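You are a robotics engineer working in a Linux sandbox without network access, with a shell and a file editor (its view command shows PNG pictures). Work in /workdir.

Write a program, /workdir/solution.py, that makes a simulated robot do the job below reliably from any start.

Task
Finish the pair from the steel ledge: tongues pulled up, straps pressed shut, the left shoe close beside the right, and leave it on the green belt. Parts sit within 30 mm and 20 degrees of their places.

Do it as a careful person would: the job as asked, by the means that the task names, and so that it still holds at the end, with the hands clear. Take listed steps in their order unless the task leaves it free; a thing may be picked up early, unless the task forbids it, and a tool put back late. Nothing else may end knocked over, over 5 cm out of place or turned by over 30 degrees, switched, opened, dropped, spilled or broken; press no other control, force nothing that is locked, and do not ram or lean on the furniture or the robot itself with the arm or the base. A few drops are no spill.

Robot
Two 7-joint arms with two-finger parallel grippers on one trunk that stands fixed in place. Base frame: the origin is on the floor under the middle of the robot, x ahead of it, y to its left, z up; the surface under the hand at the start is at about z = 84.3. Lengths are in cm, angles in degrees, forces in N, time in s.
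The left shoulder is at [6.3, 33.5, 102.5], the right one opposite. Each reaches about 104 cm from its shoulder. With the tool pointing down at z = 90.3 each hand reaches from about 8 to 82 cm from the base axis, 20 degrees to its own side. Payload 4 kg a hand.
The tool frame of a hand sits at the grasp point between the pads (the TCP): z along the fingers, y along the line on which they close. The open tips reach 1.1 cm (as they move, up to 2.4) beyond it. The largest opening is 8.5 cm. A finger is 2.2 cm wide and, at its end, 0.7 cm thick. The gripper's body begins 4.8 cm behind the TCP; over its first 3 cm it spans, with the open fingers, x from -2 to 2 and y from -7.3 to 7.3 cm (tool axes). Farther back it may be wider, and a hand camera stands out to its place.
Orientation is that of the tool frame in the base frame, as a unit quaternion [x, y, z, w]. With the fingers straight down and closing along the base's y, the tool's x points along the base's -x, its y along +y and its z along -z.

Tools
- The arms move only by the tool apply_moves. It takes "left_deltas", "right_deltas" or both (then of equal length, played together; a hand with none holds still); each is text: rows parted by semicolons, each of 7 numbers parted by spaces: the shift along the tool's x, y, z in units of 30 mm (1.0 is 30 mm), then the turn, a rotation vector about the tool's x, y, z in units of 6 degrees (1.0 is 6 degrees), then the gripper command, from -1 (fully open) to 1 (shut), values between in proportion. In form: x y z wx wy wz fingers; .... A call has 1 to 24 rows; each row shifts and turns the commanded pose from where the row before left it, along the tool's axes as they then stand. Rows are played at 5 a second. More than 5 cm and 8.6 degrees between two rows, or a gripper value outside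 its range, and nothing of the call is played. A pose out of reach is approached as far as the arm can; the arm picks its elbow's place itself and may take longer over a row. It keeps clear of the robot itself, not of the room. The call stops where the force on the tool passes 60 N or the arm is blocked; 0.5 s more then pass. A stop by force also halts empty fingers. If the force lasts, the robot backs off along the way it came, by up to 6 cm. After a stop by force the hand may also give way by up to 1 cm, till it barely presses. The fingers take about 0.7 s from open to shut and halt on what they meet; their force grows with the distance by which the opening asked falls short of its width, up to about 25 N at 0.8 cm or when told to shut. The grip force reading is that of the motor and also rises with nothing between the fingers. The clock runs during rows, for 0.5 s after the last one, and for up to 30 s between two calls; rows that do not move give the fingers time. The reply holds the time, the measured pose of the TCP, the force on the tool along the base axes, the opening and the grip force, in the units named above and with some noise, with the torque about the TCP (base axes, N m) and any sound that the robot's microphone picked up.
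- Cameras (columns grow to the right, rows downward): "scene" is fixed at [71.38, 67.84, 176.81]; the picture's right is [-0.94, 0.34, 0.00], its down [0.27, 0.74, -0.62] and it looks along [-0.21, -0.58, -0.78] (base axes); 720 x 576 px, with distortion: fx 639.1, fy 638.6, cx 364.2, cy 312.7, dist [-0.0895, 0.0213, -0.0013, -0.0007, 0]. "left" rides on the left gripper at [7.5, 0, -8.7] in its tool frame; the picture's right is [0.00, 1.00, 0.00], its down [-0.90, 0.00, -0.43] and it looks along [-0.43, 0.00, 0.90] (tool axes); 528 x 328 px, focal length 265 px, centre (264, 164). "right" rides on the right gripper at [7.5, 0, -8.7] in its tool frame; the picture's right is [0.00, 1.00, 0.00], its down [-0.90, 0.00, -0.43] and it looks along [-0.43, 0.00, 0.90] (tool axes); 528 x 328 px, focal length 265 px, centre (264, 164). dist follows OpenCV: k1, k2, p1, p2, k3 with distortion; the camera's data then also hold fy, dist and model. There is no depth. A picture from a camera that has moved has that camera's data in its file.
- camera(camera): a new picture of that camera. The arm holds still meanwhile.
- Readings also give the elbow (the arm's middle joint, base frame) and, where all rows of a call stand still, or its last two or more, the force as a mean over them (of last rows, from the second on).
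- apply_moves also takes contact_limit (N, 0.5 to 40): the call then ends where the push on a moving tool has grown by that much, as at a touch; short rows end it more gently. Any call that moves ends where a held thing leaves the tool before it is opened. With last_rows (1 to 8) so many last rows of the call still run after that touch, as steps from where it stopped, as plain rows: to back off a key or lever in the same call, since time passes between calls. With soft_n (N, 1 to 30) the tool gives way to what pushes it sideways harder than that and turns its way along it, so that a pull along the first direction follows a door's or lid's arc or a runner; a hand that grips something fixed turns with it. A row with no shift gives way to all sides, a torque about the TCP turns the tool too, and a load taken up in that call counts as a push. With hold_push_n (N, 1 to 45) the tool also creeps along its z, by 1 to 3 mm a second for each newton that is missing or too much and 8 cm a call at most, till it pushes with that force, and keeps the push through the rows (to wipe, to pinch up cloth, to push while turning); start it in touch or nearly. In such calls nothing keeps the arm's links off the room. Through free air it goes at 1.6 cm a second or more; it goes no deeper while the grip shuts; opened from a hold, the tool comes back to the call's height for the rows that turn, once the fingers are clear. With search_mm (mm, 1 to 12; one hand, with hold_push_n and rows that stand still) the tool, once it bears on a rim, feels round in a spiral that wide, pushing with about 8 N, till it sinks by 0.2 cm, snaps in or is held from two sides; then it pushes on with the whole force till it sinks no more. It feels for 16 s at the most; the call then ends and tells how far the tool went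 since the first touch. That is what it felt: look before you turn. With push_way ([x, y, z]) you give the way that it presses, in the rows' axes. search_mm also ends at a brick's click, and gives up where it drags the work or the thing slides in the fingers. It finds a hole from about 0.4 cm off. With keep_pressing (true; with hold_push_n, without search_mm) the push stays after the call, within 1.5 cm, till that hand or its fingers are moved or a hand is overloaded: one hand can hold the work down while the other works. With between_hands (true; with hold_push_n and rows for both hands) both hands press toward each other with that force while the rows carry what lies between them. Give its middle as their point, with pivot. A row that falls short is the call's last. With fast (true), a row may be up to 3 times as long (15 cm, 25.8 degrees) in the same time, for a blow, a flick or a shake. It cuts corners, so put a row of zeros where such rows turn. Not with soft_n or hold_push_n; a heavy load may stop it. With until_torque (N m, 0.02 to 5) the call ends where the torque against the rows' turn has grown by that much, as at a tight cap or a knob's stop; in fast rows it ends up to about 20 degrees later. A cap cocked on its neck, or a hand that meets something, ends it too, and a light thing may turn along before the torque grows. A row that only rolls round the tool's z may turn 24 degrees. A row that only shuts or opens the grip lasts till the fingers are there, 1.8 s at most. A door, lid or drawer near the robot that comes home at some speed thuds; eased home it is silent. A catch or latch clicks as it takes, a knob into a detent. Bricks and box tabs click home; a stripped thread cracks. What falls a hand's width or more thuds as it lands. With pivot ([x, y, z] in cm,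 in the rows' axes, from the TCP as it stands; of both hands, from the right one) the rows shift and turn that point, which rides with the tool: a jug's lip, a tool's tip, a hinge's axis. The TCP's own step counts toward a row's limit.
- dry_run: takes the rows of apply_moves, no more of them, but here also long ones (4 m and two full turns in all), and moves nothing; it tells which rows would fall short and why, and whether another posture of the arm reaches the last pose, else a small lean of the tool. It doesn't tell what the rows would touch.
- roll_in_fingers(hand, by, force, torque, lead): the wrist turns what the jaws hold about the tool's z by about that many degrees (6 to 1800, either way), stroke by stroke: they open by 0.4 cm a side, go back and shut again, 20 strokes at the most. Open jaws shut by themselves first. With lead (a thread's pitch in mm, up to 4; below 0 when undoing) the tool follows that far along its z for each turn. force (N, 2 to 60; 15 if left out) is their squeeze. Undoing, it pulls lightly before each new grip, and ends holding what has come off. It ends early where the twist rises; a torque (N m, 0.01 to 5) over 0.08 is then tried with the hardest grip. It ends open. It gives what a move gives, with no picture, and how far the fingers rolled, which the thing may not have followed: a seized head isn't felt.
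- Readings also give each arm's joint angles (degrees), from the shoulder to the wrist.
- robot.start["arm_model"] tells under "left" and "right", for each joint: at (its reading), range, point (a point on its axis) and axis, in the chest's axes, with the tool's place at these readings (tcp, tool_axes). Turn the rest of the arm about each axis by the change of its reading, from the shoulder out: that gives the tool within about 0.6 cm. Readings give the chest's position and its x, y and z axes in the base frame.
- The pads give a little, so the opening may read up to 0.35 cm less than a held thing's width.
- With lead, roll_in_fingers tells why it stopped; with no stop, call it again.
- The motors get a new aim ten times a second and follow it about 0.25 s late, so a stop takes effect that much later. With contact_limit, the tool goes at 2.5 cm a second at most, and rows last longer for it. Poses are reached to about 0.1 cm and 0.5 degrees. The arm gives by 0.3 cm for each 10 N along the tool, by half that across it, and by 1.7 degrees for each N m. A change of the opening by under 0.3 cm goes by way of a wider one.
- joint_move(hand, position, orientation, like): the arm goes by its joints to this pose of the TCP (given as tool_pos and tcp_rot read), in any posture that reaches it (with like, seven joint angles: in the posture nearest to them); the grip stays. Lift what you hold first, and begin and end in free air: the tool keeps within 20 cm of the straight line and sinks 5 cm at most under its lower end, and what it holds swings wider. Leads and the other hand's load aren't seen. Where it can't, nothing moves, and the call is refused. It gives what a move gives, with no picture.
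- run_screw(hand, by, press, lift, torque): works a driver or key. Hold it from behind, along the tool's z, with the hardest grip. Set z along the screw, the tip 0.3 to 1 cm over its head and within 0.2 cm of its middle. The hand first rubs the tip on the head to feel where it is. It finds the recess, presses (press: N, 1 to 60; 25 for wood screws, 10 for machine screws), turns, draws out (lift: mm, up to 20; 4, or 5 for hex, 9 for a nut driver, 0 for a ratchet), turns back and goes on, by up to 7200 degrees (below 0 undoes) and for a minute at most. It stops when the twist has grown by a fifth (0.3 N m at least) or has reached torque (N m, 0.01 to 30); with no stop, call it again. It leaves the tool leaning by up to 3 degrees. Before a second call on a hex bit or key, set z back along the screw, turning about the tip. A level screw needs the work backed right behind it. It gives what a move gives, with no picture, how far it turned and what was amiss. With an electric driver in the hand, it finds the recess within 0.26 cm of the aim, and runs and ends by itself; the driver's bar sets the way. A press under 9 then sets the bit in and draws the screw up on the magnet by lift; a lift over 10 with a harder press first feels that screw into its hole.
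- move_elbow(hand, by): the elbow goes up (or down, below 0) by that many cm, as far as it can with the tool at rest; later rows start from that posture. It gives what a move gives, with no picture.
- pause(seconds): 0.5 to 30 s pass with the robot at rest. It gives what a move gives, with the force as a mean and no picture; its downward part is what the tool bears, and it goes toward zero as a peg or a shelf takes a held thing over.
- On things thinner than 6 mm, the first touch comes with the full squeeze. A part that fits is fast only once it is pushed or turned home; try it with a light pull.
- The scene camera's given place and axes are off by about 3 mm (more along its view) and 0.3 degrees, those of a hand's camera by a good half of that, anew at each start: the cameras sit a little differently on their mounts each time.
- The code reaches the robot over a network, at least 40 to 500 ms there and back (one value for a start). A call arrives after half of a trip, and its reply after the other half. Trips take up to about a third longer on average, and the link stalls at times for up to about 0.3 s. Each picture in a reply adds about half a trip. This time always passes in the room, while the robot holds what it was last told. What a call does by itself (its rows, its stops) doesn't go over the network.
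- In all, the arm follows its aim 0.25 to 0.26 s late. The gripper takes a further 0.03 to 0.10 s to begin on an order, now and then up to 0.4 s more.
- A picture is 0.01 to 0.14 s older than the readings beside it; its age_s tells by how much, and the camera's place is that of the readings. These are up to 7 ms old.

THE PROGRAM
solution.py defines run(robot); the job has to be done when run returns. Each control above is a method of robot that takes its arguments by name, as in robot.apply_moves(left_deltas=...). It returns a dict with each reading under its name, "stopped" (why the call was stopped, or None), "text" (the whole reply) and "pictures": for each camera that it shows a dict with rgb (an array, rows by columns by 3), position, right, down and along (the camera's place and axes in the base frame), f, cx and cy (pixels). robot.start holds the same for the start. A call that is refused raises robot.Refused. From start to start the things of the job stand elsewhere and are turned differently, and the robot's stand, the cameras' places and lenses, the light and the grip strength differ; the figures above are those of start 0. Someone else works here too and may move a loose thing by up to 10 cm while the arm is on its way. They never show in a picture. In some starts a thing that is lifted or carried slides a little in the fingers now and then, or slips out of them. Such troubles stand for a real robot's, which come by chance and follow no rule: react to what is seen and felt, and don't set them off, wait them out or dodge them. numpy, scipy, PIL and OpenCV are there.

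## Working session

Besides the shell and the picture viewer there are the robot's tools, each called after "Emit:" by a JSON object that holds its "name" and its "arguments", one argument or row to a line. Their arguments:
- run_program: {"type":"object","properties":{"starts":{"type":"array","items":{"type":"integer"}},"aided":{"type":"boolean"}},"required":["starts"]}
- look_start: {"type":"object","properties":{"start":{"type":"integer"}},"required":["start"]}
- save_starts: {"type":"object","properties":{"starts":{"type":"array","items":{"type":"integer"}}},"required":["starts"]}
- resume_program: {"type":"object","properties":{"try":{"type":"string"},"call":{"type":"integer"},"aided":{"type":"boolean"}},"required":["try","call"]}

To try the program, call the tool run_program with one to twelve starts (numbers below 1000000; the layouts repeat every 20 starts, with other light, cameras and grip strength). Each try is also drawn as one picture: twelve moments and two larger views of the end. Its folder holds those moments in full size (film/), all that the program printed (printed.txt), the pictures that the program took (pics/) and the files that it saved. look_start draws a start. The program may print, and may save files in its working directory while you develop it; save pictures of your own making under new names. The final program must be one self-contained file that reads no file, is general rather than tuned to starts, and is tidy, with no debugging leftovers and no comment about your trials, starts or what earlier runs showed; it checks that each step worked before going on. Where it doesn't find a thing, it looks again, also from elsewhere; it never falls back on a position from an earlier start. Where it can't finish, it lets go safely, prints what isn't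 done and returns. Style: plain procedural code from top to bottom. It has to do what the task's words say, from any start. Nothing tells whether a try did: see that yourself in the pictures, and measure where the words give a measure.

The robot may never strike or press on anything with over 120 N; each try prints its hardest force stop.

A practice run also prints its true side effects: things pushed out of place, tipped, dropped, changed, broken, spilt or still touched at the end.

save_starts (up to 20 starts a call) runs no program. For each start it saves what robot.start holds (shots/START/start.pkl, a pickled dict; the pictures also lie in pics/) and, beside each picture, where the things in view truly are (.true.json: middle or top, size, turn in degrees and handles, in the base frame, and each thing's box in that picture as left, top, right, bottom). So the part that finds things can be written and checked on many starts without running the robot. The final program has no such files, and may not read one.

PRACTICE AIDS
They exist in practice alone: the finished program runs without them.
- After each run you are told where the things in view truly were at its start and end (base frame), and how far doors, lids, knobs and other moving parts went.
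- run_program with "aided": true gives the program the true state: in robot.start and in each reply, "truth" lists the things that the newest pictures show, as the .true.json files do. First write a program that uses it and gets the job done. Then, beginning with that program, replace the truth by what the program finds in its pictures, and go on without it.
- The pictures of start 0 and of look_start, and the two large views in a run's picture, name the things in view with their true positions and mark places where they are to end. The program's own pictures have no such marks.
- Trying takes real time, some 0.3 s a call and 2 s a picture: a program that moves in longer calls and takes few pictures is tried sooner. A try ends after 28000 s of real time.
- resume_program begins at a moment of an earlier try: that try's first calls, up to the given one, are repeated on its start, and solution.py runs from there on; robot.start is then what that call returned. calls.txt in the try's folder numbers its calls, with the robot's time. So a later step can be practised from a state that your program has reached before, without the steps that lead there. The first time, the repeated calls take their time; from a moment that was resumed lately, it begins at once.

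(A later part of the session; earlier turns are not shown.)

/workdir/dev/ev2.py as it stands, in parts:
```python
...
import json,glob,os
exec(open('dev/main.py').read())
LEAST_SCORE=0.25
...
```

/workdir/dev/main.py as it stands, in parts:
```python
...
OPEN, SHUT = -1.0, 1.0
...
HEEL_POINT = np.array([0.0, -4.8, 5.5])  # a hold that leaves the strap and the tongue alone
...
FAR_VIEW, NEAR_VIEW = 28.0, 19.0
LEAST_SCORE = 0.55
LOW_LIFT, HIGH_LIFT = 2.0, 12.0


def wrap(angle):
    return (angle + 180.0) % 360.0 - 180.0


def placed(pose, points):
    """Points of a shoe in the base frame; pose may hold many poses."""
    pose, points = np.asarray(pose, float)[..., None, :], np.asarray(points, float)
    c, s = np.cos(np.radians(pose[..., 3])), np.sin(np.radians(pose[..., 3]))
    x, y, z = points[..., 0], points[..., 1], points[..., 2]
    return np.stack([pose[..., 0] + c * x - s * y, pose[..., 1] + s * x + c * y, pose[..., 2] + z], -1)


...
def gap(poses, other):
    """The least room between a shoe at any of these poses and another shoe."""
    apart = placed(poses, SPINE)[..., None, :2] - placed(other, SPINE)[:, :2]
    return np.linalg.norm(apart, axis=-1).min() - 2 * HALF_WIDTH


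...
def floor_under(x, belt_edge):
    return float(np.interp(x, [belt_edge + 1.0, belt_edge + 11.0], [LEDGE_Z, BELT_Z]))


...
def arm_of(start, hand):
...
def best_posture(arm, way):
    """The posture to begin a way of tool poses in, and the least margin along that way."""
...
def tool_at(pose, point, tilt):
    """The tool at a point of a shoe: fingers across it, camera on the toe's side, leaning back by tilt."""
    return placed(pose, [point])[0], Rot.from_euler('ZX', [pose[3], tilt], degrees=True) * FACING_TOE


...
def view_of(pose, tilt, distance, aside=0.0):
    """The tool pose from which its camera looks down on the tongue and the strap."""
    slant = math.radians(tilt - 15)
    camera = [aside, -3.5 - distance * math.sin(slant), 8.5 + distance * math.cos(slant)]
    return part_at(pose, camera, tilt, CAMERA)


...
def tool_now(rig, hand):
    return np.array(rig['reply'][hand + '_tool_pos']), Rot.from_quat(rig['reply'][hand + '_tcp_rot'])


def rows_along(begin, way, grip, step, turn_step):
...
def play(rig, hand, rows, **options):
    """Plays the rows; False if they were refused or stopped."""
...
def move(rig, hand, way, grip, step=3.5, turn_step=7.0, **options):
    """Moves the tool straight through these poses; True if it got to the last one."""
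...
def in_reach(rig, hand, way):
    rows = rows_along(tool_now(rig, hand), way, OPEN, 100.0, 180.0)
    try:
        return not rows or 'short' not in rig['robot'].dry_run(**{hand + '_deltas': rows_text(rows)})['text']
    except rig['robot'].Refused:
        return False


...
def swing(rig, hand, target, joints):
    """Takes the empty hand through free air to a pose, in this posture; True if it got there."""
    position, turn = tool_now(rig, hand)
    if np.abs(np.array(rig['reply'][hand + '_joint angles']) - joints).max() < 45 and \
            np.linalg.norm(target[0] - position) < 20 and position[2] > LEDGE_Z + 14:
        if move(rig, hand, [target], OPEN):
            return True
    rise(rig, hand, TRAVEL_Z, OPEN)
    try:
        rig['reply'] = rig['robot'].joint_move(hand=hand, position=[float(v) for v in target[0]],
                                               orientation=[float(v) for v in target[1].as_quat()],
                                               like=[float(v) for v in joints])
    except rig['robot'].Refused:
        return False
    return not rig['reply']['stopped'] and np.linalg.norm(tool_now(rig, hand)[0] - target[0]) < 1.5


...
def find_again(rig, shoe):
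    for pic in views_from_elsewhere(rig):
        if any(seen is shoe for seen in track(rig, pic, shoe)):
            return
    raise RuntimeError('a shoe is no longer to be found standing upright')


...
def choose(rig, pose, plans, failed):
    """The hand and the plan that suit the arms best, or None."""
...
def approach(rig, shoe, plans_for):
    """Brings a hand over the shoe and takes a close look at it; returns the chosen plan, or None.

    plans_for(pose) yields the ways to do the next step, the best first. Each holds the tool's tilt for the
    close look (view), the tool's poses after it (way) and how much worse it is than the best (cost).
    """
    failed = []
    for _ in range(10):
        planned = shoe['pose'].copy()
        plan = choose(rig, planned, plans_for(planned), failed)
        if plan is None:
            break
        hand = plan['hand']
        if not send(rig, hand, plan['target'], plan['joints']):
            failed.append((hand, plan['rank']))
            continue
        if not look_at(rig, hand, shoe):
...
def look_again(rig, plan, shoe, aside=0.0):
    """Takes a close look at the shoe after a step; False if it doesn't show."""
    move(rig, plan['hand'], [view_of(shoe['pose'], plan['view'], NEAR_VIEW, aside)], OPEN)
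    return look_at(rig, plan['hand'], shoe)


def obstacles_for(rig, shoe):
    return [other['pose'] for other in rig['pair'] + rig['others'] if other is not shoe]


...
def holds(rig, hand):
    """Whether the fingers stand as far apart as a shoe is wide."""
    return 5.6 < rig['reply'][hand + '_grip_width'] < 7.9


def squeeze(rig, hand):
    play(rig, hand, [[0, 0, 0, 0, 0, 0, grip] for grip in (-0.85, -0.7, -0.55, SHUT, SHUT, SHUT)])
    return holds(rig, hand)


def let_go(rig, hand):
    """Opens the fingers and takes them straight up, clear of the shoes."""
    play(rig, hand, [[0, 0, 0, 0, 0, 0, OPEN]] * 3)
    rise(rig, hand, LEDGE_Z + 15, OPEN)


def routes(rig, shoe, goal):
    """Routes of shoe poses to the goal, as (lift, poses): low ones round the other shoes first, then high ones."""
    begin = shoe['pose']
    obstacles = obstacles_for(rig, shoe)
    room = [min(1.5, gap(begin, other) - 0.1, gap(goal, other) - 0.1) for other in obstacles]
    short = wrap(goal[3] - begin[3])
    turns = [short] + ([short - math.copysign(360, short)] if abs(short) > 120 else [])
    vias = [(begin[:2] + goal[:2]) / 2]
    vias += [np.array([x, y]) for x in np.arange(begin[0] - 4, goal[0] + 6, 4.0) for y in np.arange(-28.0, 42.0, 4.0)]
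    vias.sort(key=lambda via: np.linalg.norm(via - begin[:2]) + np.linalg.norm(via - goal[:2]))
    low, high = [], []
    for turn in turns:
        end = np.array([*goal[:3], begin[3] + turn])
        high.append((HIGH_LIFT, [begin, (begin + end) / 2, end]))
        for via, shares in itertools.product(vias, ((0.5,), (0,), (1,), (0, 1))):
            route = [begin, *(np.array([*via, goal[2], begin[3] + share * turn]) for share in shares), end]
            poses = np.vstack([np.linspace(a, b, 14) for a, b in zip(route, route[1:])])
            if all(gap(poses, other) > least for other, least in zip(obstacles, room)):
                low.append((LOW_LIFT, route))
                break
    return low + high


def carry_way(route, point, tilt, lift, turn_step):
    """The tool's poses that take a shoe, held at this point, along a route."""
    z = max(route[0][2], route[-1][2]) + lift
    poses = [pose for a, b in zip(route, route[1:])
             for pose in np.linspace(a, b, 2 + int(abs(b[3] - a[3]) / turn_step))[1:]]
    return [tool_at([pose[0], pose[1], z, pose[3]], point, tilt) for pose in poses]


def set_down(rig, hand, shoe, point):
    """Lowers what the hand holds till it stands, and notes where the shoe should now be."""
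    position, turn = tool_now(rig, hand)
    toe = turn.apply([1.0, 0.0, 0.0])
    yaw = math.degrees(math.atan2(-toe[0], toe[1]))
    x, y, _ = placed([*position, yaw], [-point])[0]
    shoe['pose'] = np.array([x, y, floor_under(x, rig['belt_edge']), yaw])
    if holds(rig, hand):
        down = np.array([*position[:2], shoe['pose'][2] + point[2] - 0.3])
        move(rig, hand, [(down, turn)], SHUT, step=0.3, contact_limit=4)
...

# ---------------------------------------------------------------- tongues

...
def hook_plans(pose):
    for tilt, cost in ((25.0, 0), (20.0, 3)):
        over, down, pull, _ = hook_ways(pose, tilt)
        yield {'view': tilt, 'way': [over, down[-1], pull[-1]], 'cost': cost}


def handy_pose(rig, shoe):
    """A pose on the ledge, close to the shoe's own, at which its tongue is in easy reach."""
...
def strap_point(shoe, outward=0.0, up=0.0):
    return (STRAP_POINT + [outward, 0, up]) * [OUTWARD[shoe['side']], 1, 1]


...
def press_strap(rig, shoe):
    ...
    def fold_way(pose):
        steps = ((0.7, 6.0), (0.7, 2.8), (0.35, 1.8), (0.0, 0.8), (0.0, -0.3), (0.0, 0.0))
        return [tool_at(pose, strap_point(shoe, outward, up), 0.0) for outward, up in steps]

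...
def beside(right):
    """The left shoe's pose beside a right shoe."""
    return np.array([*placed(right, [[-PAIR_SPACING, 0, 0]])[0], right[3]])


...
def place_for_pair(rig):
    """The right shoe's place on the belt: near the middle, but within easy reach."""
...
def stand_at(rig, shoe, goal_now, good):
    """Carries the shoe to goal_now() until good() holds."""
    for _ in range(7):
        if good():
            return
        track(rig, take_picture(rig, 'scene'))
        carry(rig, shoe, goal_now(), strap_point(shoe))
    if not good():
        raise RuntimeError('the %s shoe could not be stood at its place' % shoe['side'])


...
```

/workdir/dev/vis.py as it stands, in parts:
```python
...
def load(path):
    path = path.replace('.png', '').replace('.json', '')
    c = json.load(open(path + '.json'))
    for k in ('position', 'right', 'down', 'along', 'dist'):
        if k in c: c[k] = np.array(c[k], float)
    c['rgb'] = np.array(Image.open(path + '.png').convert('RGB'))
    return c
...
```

```bash
cd /workdir && python3 - <<'EOF'
s=open('dev/main.py').read()
a=s.index("def routes(rig, shoe, goal):"); b=s.index("# ---------------------------------------------------------------- tongues")
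s=s[:a]+'''def routes(rig, shoe, goal):
    """Yields routes of shoe poses that lead round the other shoes to the goal, turning one way or the other."""
    begin = shoe['pose']
    obstacles = obstacles_for(rig, shoe)
    room = [min(1.5, gap(begin, other) - 0.3, gap(goal, other) - 0.3) for other in obstacles]
    vias = [(begin[:2] + goal[:2]) / 2]
    vias += [np.array([x, y]) for x in np.arange(min(begin[0] - 4, goal[0] - 24), goal[0] + 6, 4.0)
             for y in np.arange(-28.0, 42.0, 4.0) if x > rig['belt_edge'] - 16]
    vias.sort(key=lambda via: np.linalg.norm(via - begin[:2]) + np.linalg.norm(via - goal[:2]))
    short = wrap(goal[3] - begin[3])
    for turn in (short, short - math.copysign(360, short)):
        end = np.array([*goal[:3], begin[3] + turn])
        for via, shares in itertools.product(vias, ((0.5,), (0,), (1,), (0, 1))):
            route = [begin, *(np.array([*via, goal[2], begin[3] + share * turn]) for share in shares), end]
            poses = np.vstack([np.linspace(a, b, 16) for a, b in zip(route, route[1:])])
            if all(gap(poses, other) > least for other, least in zip(obstacles, room)):
                yield route
                break


def carry_way(route, point, tilt, turn_step):
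    """The tool's poses that take a shoe, held at this point, along a route just above the table."""
    z = max(route[0][2], route[-1][2]) + LIFT
    poses = [pose for a, b in zip(route, route[1:])
             for pose in np.linspace(a, b, 2 + int(abs(b[3] - a[3]) / turn_step))[1:]]
    return [tool_at([pose[0], pose[1], z, pose[3]], point, tilt) for pose in poses]


def carry_plans(rig, shoe, goal, point):
    for route in routes(rig, shoe, goal):
        for view, tilt in ((20.0, 10.0), (10.0, 10.0), (5.0, 0.0)):
            way = [tool_at(route[0], point, tilt), *carry_way(route, point, tilt, 45), tool_at(goal, point, tilt)]
            yield {'view': view, 'way': way, 'cost': 4 * (abs(route[-1][3] - route[0][3]) > 240),
                   'tilt': tilt, 'route': route}


def haul(rig, hand, way):
    """Moves what the hand holds in short stretches, and stops where it has slid in the fingers."""
    width = rig['reply'][hand + '_grip_width']
    rows = rows_along(tool_now(rig, hand), way, SHUT, 2.0, 6.0)
    for first in range(0, len(rows), 8):
        if not play(rig, hand, rows[first:first + 8]) or abs(rig['reply'][hand + '_grip_width'] - width) > 0.4:
            return


def set_down(rig, hand, shoe, point):
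    """Lowers what the hand holds till it stands, and notes where the shoe should now be."""
    position, turn = tool_now(rig, hand)
    toe = turn.apply([1.0, 0.0, 0.0])
    yaw = math.degrees(math.atan2(-toe[0], toe[1]))
    x, y, _ = placed([*position, yaw], [-point])[0]
    shoe['pose'] = np.array([x, y, floor_under(x, rig['belt_edge']), yaw])
    if holds(rig, hand):
        down = np.array([*position[:2], shoe['pose'][2] + point[2] - 0.3])
        move(rig, hand, [(down, turn)], SHUT, step=0.3, contact_limit=4)


def carry(rig, shoe, goal, point):
    """Picks the shoe up at this point and stands it at the goal, or wherever the carrying has to stop."""
    plan = approach(rig, shoe, lambda pose: carry_plans(rig, shoe, goal, point))
    if plan is None:
        raise RuntimeError('neither hand can carry a shoe from where it stands')
    hand, tilt, route, pose = plan['hand'], plan['tilt'], plan['route'], shoe['pose']
    route[0] = np.array([*pose[:3], route[0][3] + wrap(pose[3] - route[0][3])])
    if (move(rig, hand, [tool_at(pose, point + [0, 0, 6.0], tilt)], OPEN) and
            move(rig, hand, [tool_at(pose, point, tilt)], OPEN, step=0.6, contact_limit=7) and squeeze(rig, hand)):
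        lift = [tool_at(pose, point + [0, 0, up], tilt) for up in (0.3 * LIFT, LIFT)]
        haul(rig, hand, lift + carry_way(route, point, tilt, 12))
        set_down(rig, hand, shoe, point)
    let_go(rig, hand)
    if not look_again(rig, plan, shoe):
        find_again(rig, shoe)


'''+s[b:]
s=s.replace("LOW_LIFT, HIGH_LIFT = 2.0, 12.0\n","LIFT = 2.0\n")
s=s.replace("(0.0, -0.3), (0.0, 0.0))","(0.0, -0.45), (0.0, 0.0))")
s=s.replace('''        if move(rig, hand, [target], OPEN):
            return True
    rise''','''        if in_reach(rig, hand, [target]) and move(rig, hand, [target], OPEN):
            return True
    rise''')
s=s.replace("""    for _ in range(7):
        if good():""","""    for _ in range(10):
        if good():""")
open('dev/main.py','w').write(s)
EOF
cat > dev/feas2.py <<'EOF'
import sys, pickle, json, numpy as np, time
exec(open('dev/main.py').read())
st=pickle.load(open('shots/0/start.pkl','rb'))
def one(seed):
    rng=np.random.default_rng(seed); edge=rng.choice([40,45,50,55.]); yc=rng.choice([-10,-5,0,5.])
    rig={'arms':{h:arm_of(st,h) for h in ('left','right')},'parked':{'left','right'},'belt_edge':edge+rng.uniform(-0.5,2.5)}
    rig['others']=[{'pose':np.array([edge+20.5,yc+54,84.3,-95])},{'pose':np.array([edge+22.4,yc+64.8,84.3,-94])}]
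    while True:
        L=np.array([edge-rng.uniform(0,17),rng.uniform(0,45),85,rng.uniform(-180,180)]); R=np.array([edge-rng.uniform(0,17),rng.uniform(-25,18),85,rng.uniform(-180,180)])
        if gap(L,R)>1 and L[1]>R[1] and all(gap(L,o['pose'])>1 for o in rig['others']): break
    l,r={'pose':L,'side':'left'},{'pose':R,'side':'right'}; rig['pair']=[l,r]; msg=[]; t0=time.time()
    try:
        for sh in (r,l):
            if choose(rig,sh['pose'],hook_plans(sh['pose']),[]) is None:
                g=handy_pose(rig,sh); c=choose(rig,sh['pose'],carry_plans(rig,sh,g,HEEL_POINT),[])
                msg.append('turn' if c else 'NO TURN %s'%sh['pose'].round()); sh['pose']=g
        for sh in (r,l):
            p=sh['pose']; way=[tool_at(p,strap_point(sh,0.7,6),0),tool_at(p,strap_point(sh),0)]
            if choose(rig,p,[{'view':v,'way':way,'cost':0} for v in (20,10,0)],[]) is None: msg.append('NO PRESS %s'%p.round())
        g=place_for_pair(rig)
        for sh,goal in ((r,g),(l,beside(g))):
            c=choose(rig,sh['pose'],carry_plans(rig,sh,goal,strap_point(sh)),[])
            if c is None: msg.append('NO CARRY %s %s routes %d L %s R %s goal %s'%(sh['side'],edge,len(list(routes(rig,sh,goal))),l['pose'].round(),r['pose'].round(),goal.round()))
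            elif c['cost']: msg.append('long')
            elif c['merit']<6: msg.append('tight')
            sh['pose']=goal
    except RuntimeError as e: msg.append('ERR %s %s %s %s'%(e,edge,L.round(),R.round()))
    return seed,msg,time.time()-t0
if __name__=='__main__':
    from multiprocessing import Pool
    import collections
    R=Pool(2).map(one,range(int(sys.argv[1])))
    print(collections.Counter(m.split()[0] for _,ms,_ in R for m in ms), 'max time',max(t for *_,t in R))
    for s,ms,_ in R:
        for m in ms:
            if m[0] in 'NE': print(s,m)
EOF
time python3 dev/feas2.py 240
```

```text
Counter({'turn': 20, 'NO': 3}) max time 6.544057369232178
0 NO CARRY right 55.0 routes 2 L [ 46.  42.  85. 114.] R [  55.   12.   85. -168.] goal [ 71.  -5.  84. -90.]
100 NO CARRY right 55.0 routes 2 L [ 38.  44.  85. -38.] R [ 50.  12.  85. 108.] goal [ 72.  -5.  84. -90.]
169 NO CARRY right 55.0 routes 2 L [  47.   32.   85. -108.] R [ 45.   9.  85. 117.] goal [ 73.  -5.  84. -90.]
real	4m26.759s
user	8m35.875s
sys	0m0.656s
```

```bash
cd /workdir && cat > /tmp/t.py <<'EOF'
import pickle,numpy as np
exec(open('dev/main.py').read())
st=pickle.load(open('shots/0/start.pkl','rb'))
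for L,R,g in (([46,42,85,114],[55,12,85,-168],[71,-5,84.3,-90]),([38,44,85,-38],[50,12,85,108],[72,-5,84.3,-90]),([47,32,85,-108],[45,9,85,117],[73,-5,84.3,-90])):
    rig={'arms':{h:arm_of(st,h) for h in ('left','right')},'parked':{'left','right'},'belt_edge':55.5,'others':[]}
    l,r={'pose':np.array(L,float),'side':'left'},{'pose':np.array(R,float),'side':'right'}; rig['pair']=[l,r]
    for p in carry_plans(rig,r,np.array(g,float),strap_point(r)):
        print(R,p['view'],p['tilt'],round(p['route'][-1][3]-p['route'][0][3]),[(h,round(best_posture(a,[view_of(r['pose'],p['view'],NEAR_VIEW)])[1]),[round(best_posture(a,[w])[1]) for w in p['way'][::2]+p['way'][-1:]],round(best_posture(a,p['way'])[1])) for h,a in rig['arms'].items()])
EOF
python3 /tmp/t.py
```

```text
[55, 12, 85, -168] 20.0 10.0 78 [('left', 53, [57, 8, 17], 8), ('right', -1, [20, 42, 46], 20)]
[55, 12, 85, -168] 10.0 10.0 78 [('left', 46, [57, 8, 17], 8), ('right', -1, [20, 42, 46], 20)]
[55, 12, 85, -168] 5.0 0.0 78 [('left', 42, [55, -1, -1], -1), ('right', -1, [34, 10, 19], 10)]
[55, 12, 85, -168] 20.0 10.0 -282 [('left', 53, [57, 35, 7, -1, 8, 17], -1), ('right', -1, [20, -1, 9, 42, 42, 46], -1)]
[55, 12, 85, -168] 10.0 10.0 -282 [('left', 46, [57, 35, 7, -1, 8, 17], -1), ('right', -1, [20, -1, 9, 42, 42, 46], -1)]
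[55, 12, 85, -168] 5.0 0.0 -282 [('left', 42, [55, 44, 21, 8, -1, -1], -1), ('right', -1, [34, 12, 25, 22, 10, 19], -1)]
[50, 12, 85, 108] 20.0 10.0 162 [('left', 6, [46, 51, -1, 6], -1), ('right', -1, [19, 21, 39, 42], -1)]
[50, 12, 85, 108] 10.0 10.0 162 [('left', 21, [46, 51, -1, 6], -1), ('right', -1, [19, 21, 39, 42], -1)]
[50, 12, 85, 108] 5.0 0.0 162 [('left', 28, [56, 40, -1, -1], -1), ('right', -1, [33, 32, -1, 8], -1)]
[50, 12, 85, 108] 20.0 10.0 -198 [('left', 6, [46, 26, 25, -1, 6], -1), ('right', -1, [19, 32, 46, 39, 42], 19)]
[50, 12, 85, 108] 10.0 10.0 -198 [('left', 21, [46, 26, 25, -1, 6], -1), ('right', -1, [19, 32, 46, 39, 42], 19)]
[50, 12, 85, 108] 5.0 0.0 -198 [('left', 28, [56, 31, 28, -1, -1], -1), ('right', -1, [33, 34, 28, -1, 8], -1)]
[45, 9, 85, 117] 20.0 10.0 153 [('left', 20, [53, 54, -1, -1], -1), ('right', -1, [27, 30, 34, 38], 3)]
[45, 9, 85, 117] 10.0 10.0 153 [('left', 29, [53, 54, -1, -1], -1), ('right', -1, [27, 30, 34, 38], 3)]
[45, 9, 85, 117] 5.0 0.0 153 [('left', 34, [50, 42, -1, -1], -1), ('right', 1, [31, 37, -1, -1], -1)]
[45, 9, 85, 117] 20.0 10.0 -207 [('left', 20, [53, 22, 24, -1, -1], -1), ('right', -1, [27, 37, 48, 34, 38], 27)]
[45, 9, 85, 117] 10.0 10.0 -207 [('left', 29, [53, 22, 24, -1, -1], -1), ('right', -1, [27, 37, 48, 34, 38], 27)]
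[45, 9, 85, 117] 5.0 0.0 -207 [('left', 34, [50, 26, 29, -1, -1], -1), ('right', 1, [31, 40, 32, -1, -1], -1)]
```

```bash
cd /workdir && ls && wc -l dev/main.py && sed -n 1,330p dev/main.py
```

```text
all_truth.txt
dev
pics
runs
shots
solution.py
start0
887 dev/main.py
"""Finishes a pair of shoes: tongues up, straps shut, side by side on the green belt.

A shoe's pose is [x, y, z, yaw]: the point under its middle and its turn. In the shoe's own
axes x runs to its right, y to its toe and z up. Lengths are in cm, angles in degrees.
"""
import itertools
import math

import cv2
import numpy as np
from scipy.interpolate import CubicSpline
from scipy.spatial.transform import Rotation as Rot

# The station.
BELT_Z = 84.3
LEDGE_Z = BELT_Z + 0.7
BELT_WIDTH = 50.0
TRAVEL_Z = LEDGE_Z + 23.0
POSTS = np.array([[-5.6, 0.0], [6.0, 33.0], [6.0, -33.0]])  # the robot's mast and the feet of its arms

# The hand, in the tool's axes.
OPEN, SHUT = -1.0, 1.0
CAMERA = np.array([7.5, 0.0, -8.7])
FINGER_EDGE = np.array([1.1, 0.0, 2.4])  # the edge of the shut fingertips on the camera's side
FACING_TOE = Rot.from_matrix([[0, 1, 0], [1, 0, 0], [0, 0, -1]])

# The shoe. The collar's half runs from its front tip to the heel: x, y, z, radius.
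COLLAR_HALF = np.array([
    [1.58, -1.34, 8.34, 0.20], [1.90, -2.44, 8.50, 0.25], [2.22, -3.49, 8.23, 0.31], [2.41, -4.57, 7.83, 0.36],
    [2.40, -5.76, 7.56, 0.40], [2.25, -6.90, 7.64, 0.41], [1.89, -7.94, 7.98, 0.42], [1.37, -8.70, 8.43, 0.42],
    [0.77, -9.21, 8.81, 0.42], [0.00, -9.39, 9.02, 0.42]])
COLLAR = CubicSpline(np.linspace(0, 1, 19), np.vstack([COLLAR_HALF, COLLAR_HALF[-2::-1] * [-1, 1, 1, 1]]))(
    np.linspace(0, 1, 61))
UPPER = np.array([[x, y, z] for y, z, half in
                  ((1.5, 6.8, 1.6), (3.5, 5.8, 2.0), (5.5, 4.9, 2.2), (7.5, 4.3, 1.6), (8.8, 3.9, 0.7))
                  for x in (-half, 0, half)])
SOLE = np.array([[side * x, y, 2.0] for side in (-1, 1) for x, y in
                 ((0.8, 10.5), (2.3, 9.2), (3.4, 7.3), (4.0, 5.0), (3.8, 2.0), (3.3, -2.0), (3.3, -5.5),
                  (2.8, -8.3), (1.3, -10.1))])
SPINE = np.array([[0.0, y, 0.0] for y in np.linspace(-7.0, 6.6, 9)])
HALF_WIDTH = 4.3
TONGUE_HINGE = np.array([0.0, -0.9, 8.1])
TONGUE_RIM = np.array([[x, -3.3 - 0.19 * x * x, 9.44 - 0.19 * x * x] for x in np.linspace(-1.4, 1.4, 9)])
LABEL_SHUT = np.array([[3.45, -0.8, 6.0], [3.6, -1.0, 5.4]])  # the strap's orange label, on a right shoe
LABEL_OPEN = np.array([[4.7, -0.45, 6.5], [5.1, -0.3, 6.9], [5.2, 0.0, 7.6], [5.0, 0.35, 8.3]])
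STRAP_POINT = np.array([0.35, -0.7, 5.7])  # midway between the strap's end and the shoe's other side
HEEL_POINT = np.array([0.0, -4.8, 5.5])  # a hold that leaves the strap and the tongue alone
OUTWARD = {'left': -1.0, 'right': 1.0}

# The job.
PAIR_SPACING = 10.0
PAIR_YAW = -90.0  # toes away from the robot, as the finished pairs stand
TONGUE_AIM, TONGUE_LEAST = -4.0, -9.0  # a tongue's place is 0; pushed in, it stands at -55
FAR_VIEW, NEAR_VIEW = 28.0, 19.0
LEAST_SCORE = 0.55
LIFT = 2.0


def wrap(angle):
    return (angle + 180.0) % 360.0 - 180.0


def placed(pose, points):
    """Points of a shoe in the base frame; pose may hold many poses."""
    pose, points = np.asarray(pose, float)[..., None, :], np.asarray(points, float)
    c, s = np.cos(np.radians(pose[..., 3])), np.sin(np.radians(pose[..., 3]))
    x, y, z = points[..., 0], points[..., 1], points[..., 2]
    return np.stack([pose[..., 0] + c * x - s * y, pose[..., 1] + s * x + c * y, pose[..., 2] + z], -1)


def near(pose, other, distance, angle):
    return np.linalg.norm(pose[:2] - other[:2]) < distance and abs(wrap(pose[3] - other[3])) < angle


def gap(poses, other):
    """The least room between a shoe at any of these poses and another shoe."""
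    apart = placed(poses, SPINE)[..., None, :2] - placed(other, SPINE)[:, :2]
    return np.linalg.norm(apart, axis=-1).min() - 2 * HALF_WIDTH


# ---------------------------------------------------------------- pictures

def prepared(picture):
    """The picture with the colour maps that the searches use."""
    pic = dict(picture)
    for key in ('position', 'right', 'down', 'along'):
        pic[key] = np.asarray(pic[key], float)
    r, g, b = cv2.split(cv2.GaussianBlur(np.asarray(pic['rgb'], np.float32), (0, 0), 0.6))
    pic['orange'] = np.maximum(r - np.maximum(g, b), 0)
    pic['mask'] = ((r - np.maximum(1.3 * g, b)) / (r + 25) > 0.13).astype(np.float32)
    pic['green'] = ((g - r > 12 + 0.1 * g) & (g > 1.03 * b)).astype(np.float32)
    pic['bright'] = (r + g + b) / 3
    pic['colour'] = np.maximum(np.maximum(r, g), b) - np.minimum(np.minimum(r, g), b)
    return pic


def distort(pic, x, y):
    k1, k2, p1, p2, k3 = pic.get('dist', np.zeros(5))
    r2 = np.minimum(x * x + y * y, 1.5)
    s = 1 + r2 * (k1 + r2 * (k2 + r2 * k3))
    return x * s + 2 * p1 * x * y + p2 * (r2 + 2 * x * x), y * s + p1 * (r2 + 2 * y * y) + 2 * p2 * x * y


def project(pic, points):
    """The pixels of points, and how many pixels one cm spans there."""
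    d = points - pic['position']
    depth = np.maximum(d @ pic['along'], 1.0)
    x, y = distort(pic, d @ pic['right'] / depth, d @ pic['down'] / depth)
    pixels = np.stack([pic['cx'] - 0.5 + pic['f'] * x, pic['cy'] - 0.5 + pic.get('fy', pic['f']) * y], -1)
    return pixels, pic['f'] / depth


def on_level(pic, pixel, z):
    """Where the ray through this pixel meets the level z."""
    u = (pixel[0] + 0.5 - pic['cx']) / pic['f']
    v = (pixel[1] + 0.5 - pic['cy']) / pic.get('fy', pic['f'])
    x, y = u, v
    for _ in range(4):
        bent_x, bent_y = distort(pic, x, y)
        x, y = x + u - bent_x, y + v - bent_y
    ray = pic['along'] + x * pic['right'] + y * pic['down']
    return pic['position'] + ray * (z - pic['position'][2]) / min(ray[2], -0.02)


def sample(image, pixels):
    flat = pixels.reshape(-1, pixels.shape[-2], 2).astype(np.float32)
    return cv2.remap(image, flat[..., 0], flat[..., 1], cv2.INTER_LINEAR).reshape(pixels.shape[:-1])


def in_view(pic, pixels):
    rows, cols = pic['bright'].shape
    return (pixels[..., 0] > 3) & (pixels[..., 0] < cols - 4) & (pixels[..., 1] > 3) & (pixels[..., 1] < rows - 4)


def collar_outline(pic, pose, collar=COLLAR):
    """The collar's outer edge in the picture, the outward direction there, and the pixels per cm."""
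    pixels, scale = project(pic, placed(pose, collar[:, :3]))
    along = np.gradient(pixels, axis=-2)
    out = np.stack([along[..., 1], -along[..., 0]], -1) / (np.linalg.norm(along, axis=-1, keepdims=True) + 1e-9)
    return pixels + out * (collar[:, 3] * scale)[..., None], out, scale


def collar_edges(pic, pose, reach):
    """Where the orange really ends, within reach of the collar's expected outer edge."""
    edge, out, scale = collar_outline(pic, pose)
    span = max(2.5, reach * scale.mean())
    steps = np.arange(-span - 2, span + 2.01, 0.5)
    lines = edge[:, None] + out[:, None] * steps[:, None]
    orange, mask = sample(pic['orange'], lines), sample(pic['mask'], lines)
    drop = (orange[:, 2:-6] - orange[:, 6:-2]) * (1.05 - mask[:, 8:])
    k = drop.argmax(1).clip(1, drop.shape[1] - 2)
    i = np.arange(len(k))
    a, b, c = (orange[i, k + j + 2] - orange[i, k + j + 6] for j in (-1, 0, 1))
    shift = steps[k + 4] + 0.25 * np.clip((c - a) / np.maximum(2 * b - a - c, 1e-3), -2, 2)
    found = (drop[i, k] > 14) & (mask[i, k] + mask[i, k + 2] > 0.4) & in_view(pic, edge)
    return edge + out * shift[:, None], out, found, scale


def fit_collar(pic, pose):
    """Lays the collar on its picture, and sets the camera's place right along its view as it does so.

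    Returns the share of the collar's edge that agrees, the pose, and the picture with that better place.
    """
    steps = np.array([[1, 0, 0, 0], [0, 1, 0, 0], [0, 0, 0, 10], [*pic['along'], 0]], float)
    change = np.zeros(4)
    for reach in (0.9, 0.6, 0.4, 0.25, 0.25):
        seen, out, found, scale = collar_edges(pic, pose + change @ steps, reach)
        if found.sum() < 10:
            return 0.0, pose, pic
        damping = 0.05 * scale.mean() ** 2 * np.diag([1, 1, 1, 0])
        doubt = np.diag([0, 0, 0, 3.0])
        for _ in range(2):
            trials = pose + (change + np.vstack([np.zeros(4), 0.01 * np.eye(4)])) @ steps
            miss = ((collar_outline(pic, trials)[0] - seen) * out).sum(-1)
            slope = (miss[1:] - miss[0]) / 0.01
            weighted = slope * found / (1 + (miss[0] / max(0.6, 0.3 * reach * scale.mean())) ** 2)
            change -= np.linalg.solve(weighted @ slope.T + damping + doubt, weighted @ miss[0] + doubt @ change)
            change[3] = np.clip(change[3], -1.8, 1.8)
    pose = pose + change[:3] @ steps[:3]
    pic = dict(pic, position=pic['position'] - change[3] * pic['along'])
    miss = ((collar_outline(pic, pose)[0] - seen) * out).sum(-1)
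    return float(np.mean(found * np.exp(-(miss / np.maximum(0.9, 0.13 * scale)) ** 2))), pose, pic


def body_agrees(pic, pose):
    """From 0 to 1: how well a black upper on a white sole shows at this pose."""
    upper, sole = project(pic, placed(pose, UPPER))[0], project(pic, placed(pose, SOLE))[0]
    seen = in_view(pic, upper)
    if seen.sum() < 5:
        return 0.7
    bright, colour = sample(pic['bright'], upper)[seen], sample(pic['colour'], upper)[seen]
    level = np.median(bright)
    black = np.mean((bright < min(level + 25, 115)) & (colour < 14 + 0.2 * bright))
    white = np.sum((sample(pic['bright'], sole) > level + 55) & (sample(pic['colour'], sole) < 50))
    return 0.6 * black + 0.4 * min(1.0, white / 6)


def floor_under(x, belt_edge):
    return float(np.interp(x, [belt_edge + 1.0, belt_edge + 11.0], [LEDGE_Z, BELT_Z]))


def shoes_in(pic, belt_edge):
    """Every upright shoe in the picture, the best first, with its score, its pose and the picture as fitted."""
    count, labels, stats, centres = cv2.connectedComponentsWithStats(pic['mask'].astype(np.uint8))
    shifts = np.arange(-2.1, 2.2, 0.6)
    grid = np.array([[x, y, 0, yaw] for yaw in range(0, 360, 12) for x in shifts for y in shifts], float)
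    grid[:, :2] -= placed(grid * [0, 0, 0, 1], [[0, -6.0, 0]])[:, 0, :2]
    shoes = []
    for k in range(1, count):
        middle = on_level(pic, centres[k], LEDGE_Z + 7.5)
        scale = project(pic, middle)[1]
        if not (4 < stats[k, cv2.CC_STAT_AREA] / scale ** 2 < 70 and 5 < middle[0] < 110 and abs(middle[1]) < 80):
            continue
        blob = cv2.GaussianBlur((labels == k).astype(np.float32), (0, 0), 0.25 * scale)
        poses = grid + [middle[0], middle[1], floor_under(middle[0], belt_edge), 0]
        edge, out, _ = collar_outline(pic, poses, COLLAR[::2])
        match = (sample(blob, edge - out * 0.4 * scale) - sample(blob, edge + out * 0.6 * scale)).mean(1)
        match = match.reshape(-1, len(shifts) ** 2)
        fits = []
        for turn in np.argsort(-match.max(1))[:8]:
            pose = poses[turn * match.shape[1] + match[turn].argmax()]
            pose[2] = floor_under(pose[0], belt_edge)
            share, pose, fitted = fit_collar(pic, pose)
            fits.append({'score': share * (0.5 + 0.5 * body_agrees(fitted, pose)), 'pic': fitted,
                         'pose': np.array([*pose[:3], wrap(pose[3])])})
        shoes.append(max(fits, key=lambda fit: fit['score']))
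    return sorted((shoe for shoe in shoes if shoe['score'] > LEAST_SCORE), key=lambda shoe: -shoe['score'])


def tongue_angle(pic, pose):
    """The angle at which the tongue's orange rim shows best, or None where it doesn't show."""
    angles = np.arange(-58.0, 15.0)
    turns = Rot.from_euler('x', -angles[:, None], degrees=True).as_matrix()
    rims = (TONGUE_RIM - TONGUE_HINGE) @ turns.transpose(0, 2, 1) + TONGUE_HINGE
    orange = cv2.GaussianBlur(pic['orange'], (0, 0), 1.0)
    on, before = (sample(orange, project(pic, placed(pose, rims + [0, shift, 0]))[0]) for shift in (0.0, 0.6))
    match = (on - before).mean(1)
    return float(angles[match.argmax()]) if match.max() > 12 else None


def label_strength(pic, pose, side, spots):
    """How orange the picture is at the strongest of these places of the strap's label."""
    pixels, scale = project(pic, placed(pose, spots * [OUTWARD[side], 1, 1]))
    return float(sample(cv2.GaussianBlur(pic['orange'], (0, 0), 0.2 * scale.mean()), pixels).max())


def green_share(pic, xs):
    """For each distance x ahead of the robot, the share of the table's level that shows green."""
    x, y = np.meshgrid(xs, np.arange(-35.0, 35.0), indexing='ij')
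    pixels = project(pic, np.stack([x, y, np.full_like(x, BELT_Z)], -1))[0]
    seen = in_view(pic, pixels)
    return (sample(pic['green'], pixels) * seen).sum(1) / np.maximum(seen.sum(1), 15)


def belt_edge_in(pics):
    """The x of the belt's near edge, or None."""
    xs = np.arange(20.0, 115.0, 0.5)
    green = xs[np.max([green_share(pic, xs) for pic in pics], axis=0) > 0.25]
    stretch = max(np.split(green, np.flatnonzero(np.diff(green) > 4) + 1), key=len)
    return float(stretch[0]) if len(stretch) > 30 else None


# ---------------------------------------------------------------- the arms' reach

def arm_of(start, hand):
    model = start['arm_model'][hand]
    axes, chest = np.array(start['chest axes']), np.array(start['chest position'])
    joint_axes = np.array(model['axis']) @ axes
    return {'at': np.array(model['at']), 'low': np.array(model['range'])[:, 0], 'high': np.array(model['range'])[:, 1],
            'points': np.array(model['point']) @ axes + chest,
            'axes': joint_axes / np.linalg.norm(joint_axes, axis=1)[:, None],
            'tcp': np.array(model['tcp']) @ axes + chest, 'turn': (np.array(model['tool_axes']) @ axes).T}


def forward(arm, joints):
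    """The tool's place and turn, and a point and the axis of each joint, at these joint angles."""
    turn, shift = np.eye(3), np.zeros(3)
    points, axes = [], []
    steps = Rot.from_rotvec(arm['axes'] * (joints - arm['at'])[:, None], degrees=True).as_matrix()
    for point, axis, step in zip(arm['points'], arm['axes'], steps):
        points.append(turn @ point + shift)
        axes.append(turn @ axis)
        shift = shift + turn @ (point - step @ point)
        turn = turn @ step
    return turn @ arm['tcp'] + shift, turn @ arm['turn'], np.array(points), np.array(axes)


def posture_for(arm, target, joints):
    """Joint angles for a tool pose, elbow up, and their margin to the limits (below 0: out of reach)."""
    joints = np.array(joints, float)
    middle, half = (arm['high'] + arm['low']) / 2, (arm['high'] - arm['low']) / 2
    wanted = target[1].as_matrix()
    for step in range(40):
        tcp, turn, points, axes = forward(arm, joints)
        miss = np.concatenate([(target[0] - tcp) / 30, Rot.from_matrix(wanted @ turn.T).as_rotvec()])
        if step > 15 and np.linalg.norm(miss) < 1e-3:
            break
        jacobian = np.vstack([np.cross(axes, tcp - points).T / 30, axes.T])
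        inverse = jacobian.T @ np.linalg.inv(jacobian @ jacobian.T + 1e-3 * np.eye(6))
        change = inverse @ miss
        if step < 15:
            pull = -0.5 * ((joints - middle) / half) ** 9
            pull[:3] += 0.004 * np.cross(axes[:3], points[3] - points[:3])[:, 2]
            change += pull - inverse @ (jacobian @ pull)
        change *= min(1.0, 0.5 / (np.abs(change).max() + 1e-9))
        joints = np.clip(joints + np.degrees(change), arm['low'], arm['high'])
    if np.linalg.norm(miss) > 3e-3 or points[3, 2] < TRAVEL_Z + 5:
        return joints, -1.0
    wrist_room = np.linalg.norm(POSTS - points[5, :2], axis=1).min() - 11.0
    return joints, min((joints - arm['low']).min(), (arm['high'] - joints).min(), 4 * wrist_room)


def best_posture(arm, way):
    """The posture to begin a way of tool poses in, and the least margin along that way."""
    best = (None, -1.0)
    for roll in (-120.0, 0.0, 120.0):
        first, margin = posture_for(arm, way[0], [0, 25, 0, 85, 0, 70, roll])
        joints = first
        for target in way[1:]:
            if margin <= best[1]:
                break
            joints, next_margin = posture_for(arm, target, joints)
            margin = min(margin, next_margin)
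        if margin > best[1]:
            best = (first, margin)
    return best


def tool_at(pose, point, tilt):
    """The tool at a point of a shoe: fingers across it, camera on the toe's side, leaning back by tilt."""
```

```bash
cd /workdir && sed -n 330,620p dev/main.py
```

```text
    """The tool at a point of a shoe: fingers across it, camera on the toe's side, leaning back by tilt."""
    return placed(pose, [point])[0], Rot.from_euler('ZX', [pose[3], tilt], degrees=True) * FACING_TOE


def part_at(pose, point, tilt, part):
    """As tool_at, but with that part of the hand at the point."""
    position, turn = tool_at(pose, point, tilt)
    return position - turn.apply(part), turn


def view_of(pose, tilt, distance, aside=0.0):
    """The tool pose from which its camera looks down on the tongue and the strap."""
    slant = math.radians(tilt - 15)
    camera = [aside, -3.5 - distance * math.sin(slant), 8.5 + distance * math.cos(slant)]
    return part_at(pose, camera, tilt, CAMERA)


# ---------------------------------------------------------------- moving

def tool_now(rig, hand):
    return np.array(rig['reply'][hand + '_tool_pos']), Rot.from_quat(rig['reply'][hand + '_tcp_rot'])


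def rows_along(begin, way, grip, step, turn_step):
    position, turn = begin
    rows = []
    for next_position, next_turn in way:
        twist = (turn.inv() * next_turn).as_rotvec(degrees=True)
        count = max(1, math.ceil(np.linalg.norm(next_position - position) / step),
                    math.ceil(np.linalg.norm(twist) / turn_step))
        for _ in range(count):
            rows.append([*turn.inv().apply(next_position - position) / count / 3, *twist / count / 6, grip])
            turn = turn * Rot.from_rotvec(twist / count, degrees=True)
        position = next_position
    return rows


def rows_text(rows):
    return '; '.join(' '.join('%.4f' % value for value in row) for row in rows)


def play(rig, hand, rows, **options):
    """Plays the rows; False if they were refused or stopped."""
    for first in range(0, len(rows), 24):
        try:
            rig['reply'] = rig['robot'].apply_moves(**{hand + '_deltas': rows_text(rows[first:first + 24])}, **options)
        except rig['robot'].Refused:
            return False
        if rig['reply']['stopped']:
            return False
    return True


def move(rig, hand, way, grip, step=3.5, turn_step=7.0, **options):
    """Moves the tool straight through these poses; True if it got to the last one."""
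    rows = rows_along(tool_now(rig, hand), way, grip, step, turn_step) + [[0, 0, 0, 0, 0, 0, grip]] * 2
    if not play(rig, hand, rows, **options):
        return False
    position, turn = tool_now(rig, hand)
    return np.linalg.norm(position - way[-1][0]) < 0.7 and (turn.inv() * way[-1][1]).magnitude() < math.radians(3)


def in_reach(rig, hand, way):
    rows = rows_along(tool_now(rig, hand), way, OPEN, 100.0, 180.0)
    try:
        return not rows or 'short' not in rig['robot'].dry_run(**{hand + '_deltas': rows_text(rows)})['text']
    except rig['robot'].Refused:
        return False


def rise(rig, hand, z, grip):
    position, turn = tool_now(rig, hand)
    if position[2] < z - 0.5:
        move(rig, hand, [(np.array([position[0], position[1], z]), turn)], grip, step=2.5)


def swing(rig, hand, target, joints):
    """Takes the empty hand through free air to a pose, in this posture; True if it got there."""
    position, turn = tool_now(rig, hand)
    if np.abs(np.array(rig['reply'][hand + '_joint angles']) - joints).max() < 45 and \
            np.linalg.norm(target[0] - position) < 20 and position[2] > LEDGE_Z + 14:
        if in_reach(rig, hand, [target]) and move(rig, hand, [target], OPEN):
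            return True
    rise(rig, hand, TRAVEL_Z, OPEN)
    try:
        rig['reply'] = rig['robot'].joint_move(hand=hand, position=[float(v) for v in target[0]],
                                               orientation=[float(v) for v in target[1].as_quat()],
                                               like=[float(v) for v in joints])
    except rig['robot'].Refused:
        return False
    return not rig['reply']['stopped'] and np.linalg.norm(tool_now(rig, hand)[0] - target[0]) < 1.5


def park(rig, hand):
    """Takes a hand up and out to its own side."""
    if hand in rig['parked']:
        return
    joints = np.array([-40.0, 0.0, 0.0, 88.0, 0.0, 92.0, np.clip(rig['reply'][hand + '_joint angles'][6], -150, 150)])
    position, turn = forward(rig['arms'][hand], joints)[:2]
    if swing(rig, hand, (position, Rot.from_matrix(turn)), joints):
        rig['parked'].add(hand)


def send(rig, hand, target, joints):
    """As swing, with the other hand out of the way first."""
    park(rig, 'right' if hand == 'left' else 'left')
    rig['parked'].discard(hand)
    return swing(rig, hand, target, joints)


# ---------------------------------------------------------------- keeping track of the shoes

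def take_picture(rig, camera):
    return prepared(rig['robot'].camera(camera=camera)['pictures'][camera])


def views_from_elsewhere(rig):
    """Yields pictures of the ledge and the belt: from the scene camera, then from the hands at several places."""
    park(rig, 'left')
    park(rig, 'right')
    yield take_picture(rig, 'scene')
    for hand, x, y in (('left', 38, 22), ('left', 54, 22), ('left', 38, 42),
                       ('right', 38, -8), ('right', 54, -8), ('right', 38, -28), ('right', 66, -12)):
        target = tool_at([x, y, LEDGE_Z, -90.0], [0, 0, 34.0], 10.0)
        joints, margin = best_posture(rig['arms'][hand], [target])
        if margin > 0 and send(rig, hand, target, joints):
            yield take_picture(rig, hand)


def survey(rig):
    """Finds the belt, the two shoes on the ledge, and the shoes that are on the belt already."""
    pics = [prepared(picture) for picture in rig['robot'].start['pictures'].values()]
    more = views_from_elsewhere(rig)
    while True:
        edge = belt_edge_in(pics)
        if edge is not None:
            pair, others = [], []
            for shoe in sorted((shoe for pic in pics for shoe in shoes_in(pic, edge)), key=lambda shoe: -shoe['score']):
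                if not any(near(shoe['pose'], known['pose'], 7, 181) for known in pair + others):
                    on_ledge = edge - 30 < shoe['pose'][0] < edge + 6
                    (pair if on_ledge and len(pair) < 2 else others).append(dict(shoe, side=None))
            if len(pair) == 2:
                rig.update(belt_edge=edge, pair=pair, others=others)
                return
        pics.append(next(more, None))
        if pics[-1] is None:
            raise RuntimeError('the belt and two shoes on the ledge were not found')


def unlikeness(shoe, other):
    return np.linalg.norm(shoe['pose'][:2] - other['pose'][:2]) + abs(wrap(shoe['pose'][3] - other['pose'][3])) / 30


def track(rig, pic, closely=None):
    """Updates the known shoes from a picture and returns those that it shows."""
    known = rig['pair'] + rig['others']
    found = shoes_in(pic, rig['belt_edge'])
    matched = {}
    for apart, i, j in sorted((unlikeness(a, b), i, j) for i, a in enumerate(known) for j, b in enumerate(found)):
        if i not in matched and j not in matched.values() and apart < (18 if i < 2 else 5):
            matched[i] = j
            if known[i] is closely or not near(known[i]['pose'], found[j]['pose'], 2.5, 12):
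                known[i].update(found[j])
    rig['others'] += [shoe for j, shoe in enumerate(found) if j not in matched.values()]
    return [known[i] for i in matched]


def look_at(rig, hand, shoe):
    """Updates the shoe's pose and picture from this hand's camera; False if it doesn't show."""
    return any(seen is shoe for seen in track(rig, take_picture(rig, hand), shoe))


def find_again(rig, shoe):
    for pic in views_from_elsewhere(rig):
        if any(seen is shoe for seen in track(rig, pic, shoe)):
            return
    raise RuntimeError('a shoe is no longer to be found standing upright')


def first_look(arm, pose, plan):
    """The tool's pose and posture for the first look of a plan, and the arm's least margin in all of it."""
    joints, margin = best_posture(arm, [view_of(pose, plan['view'], NEAR_VIEW)] + plan['way'])
    best = (None, None, -1.0)
    for lean in (0.0, 15.0, 30.0):
        if best[2] < min(margin, 12):
            target = view_of(pose, plan['view'] - lean, FAR_VIEW)
            posture, room = posture_for(arm, target, joints)
            if min(margin, room) > best[2]:
                best = (target, posture, min(margin, room))
    return best


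def choose(rig, pose, plans, failed):
    """The hand and the plan that suit the arms best, or None."""
    own = 'left' if pose[1] > 5 else 'right'
    choices = []
    for rank, plan in enumerate(plans):
        for hand, arm in rig['arms'].items():
            if (hand, rank) not in failed:
                target, joints, margin = first_look(arm, pose, plan)
                if margin > 1:
                    merit = min(margin, 15) + 2 * (hand == own) + 3 * (hand not in rig['parked']) - plan['cost']
                    choices.append(dict(plan, hand=hand, rank=rank, target=target, joints=joints, merit=merit))
        if any(choice['merit'] >= 12 - plan['cost'] for choice in choices):
            break
    return max(choices, key=lambda choice: choice['merit'], default=None)


def approach(rig, shoe, plans_for):
    """Brings a hand over the shoe and takes a close look at it; returns the chosen plan, or None.

    plans_for(pose) yields the ways to do the next step, the best first. Each holds the tool's tilt for the
    close look (view), the tool's poses after it (way) and how much worse it is than the best (cost).
    """
    failed = []
    for _ in range(10):
        planned = shoe['pose'].copy()
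        plan = choose(rig, planned, plans_for(planned), failed)
        if plan is None:
            break
        hand = plan['hand']
        if not send(rig, hand, plan['target'], plan['joints']):
            failed.append((hand, plan['rank']))
            continue
        if not look_at(rig, hand, shoe):
            find_again(rig, shoe)
            continue
        if not near(shoe['pose'], planned, 3, 10):
            failed = []
            continue
        seen = shoe['pose'].copy()
        if not (move(rig, hand, [view_of(seen, plan['view'], NEAR_VIEW)], OPEN) and in_reach(rig, hand, plan['way'])):
            failed.append((hand, plan['rank']))
            continue
        if look_at(rig, hand, shoe) and near(shoe['pose'], seen, 1.5, 5):
            return plan
    return None


def look_again(rig, plan, shoe, aside=0.0):
    """Takes a close look at the shoe after a step; False if it doesn't show."""
    move(rig, plan['hand'], [view_of(shoe['pose'], plan['view'], NEAR_VIEW, aside)], OPEN)
    return look_at(rig, plan['hand'], shoe)


def obstacles_for(rig, shoe):
    return [other['pose'] for other in rig['pair'] + rig['others'] if other is not shoe]


# ---------------------------------------------------------------- gripping and carrying

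def holds(rig, hand):
    """Whether the fingers stand as far apart as a shoe is wide."""
    return 5.6 < rig['reply'][hand + '_grip_width'] < 7.9


def squeeze(rig, hand):
    play(rig, hand, [[0, 0, 0, 0, 0, 0, grip] for grip in (-0.85, -0.7, -0.55, SHUT, SHUT, SHUT)])
    return holds(rig, hand)


def let_go(rig, hand):
    """Opens the fingers and takes them straight up, clear of the shoes."""
    play(rig, hand, [[0, 0, 0, 0, 0, 0, OPEN]] * 3)
    rise(rig, hand, LEDGE_Z + 15, OPEN)


def routes(rig, shoe, goal):
    """Yields routes of shoe poses that lead round the other shoes to the goal, turning one way or the other."""
    begin = shoe['pose']
    obstacles = obstacles_for(rig, shoe)
    room = [min(1.5, gap(begin, other) - 0.3, gap(goal, other) - 0.3) for other in obstacles]
    vias = [(begin[:2] + goal[:2]) / 2]
    vias += [np.array([x, y]) for x in np.arange(min(begin[0] - 4, goal[0] - 24), goal[0] + 6, 4.0)
             for y in np.arange(-28.0, 42.0, 4.0) if x > rig['belt_edge'] - 16]
    vias.sort(key=lambda via: np.linalg.norm(via - begin[:2]) + np.linalg.norm(via - goal[:2]))
    short = wrap(goal[3] - begin[3])
    for turn in (short, short - math.copysign(360, short)):
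        end = np.array([*goal[:3], begin[3] + turn])
        for via, shares in itertools.product(vias, ((0.5,), (0,), (1,), (0, 1))):
            route = [begin, *(np.array([*via, goal[2], begin[3] + share * turn]) for share in shares), end]
            poses = np.vstack([np.linspace(a, b, 16) for a, b in zip(route, route[1:])])
            if all(gap(poses, other) > least for other, least in zip(obstacles, room)):
                yield route
                break


def carry_way(route, point, tilt, turn_step):
    """The tool's poses that take a shoe, held at this point, along a route just above the table."""
    z = max(route[0][2], route[-1][2]) + LIFT
    poses = [pose for a, b in zip(route, route[1:])
```

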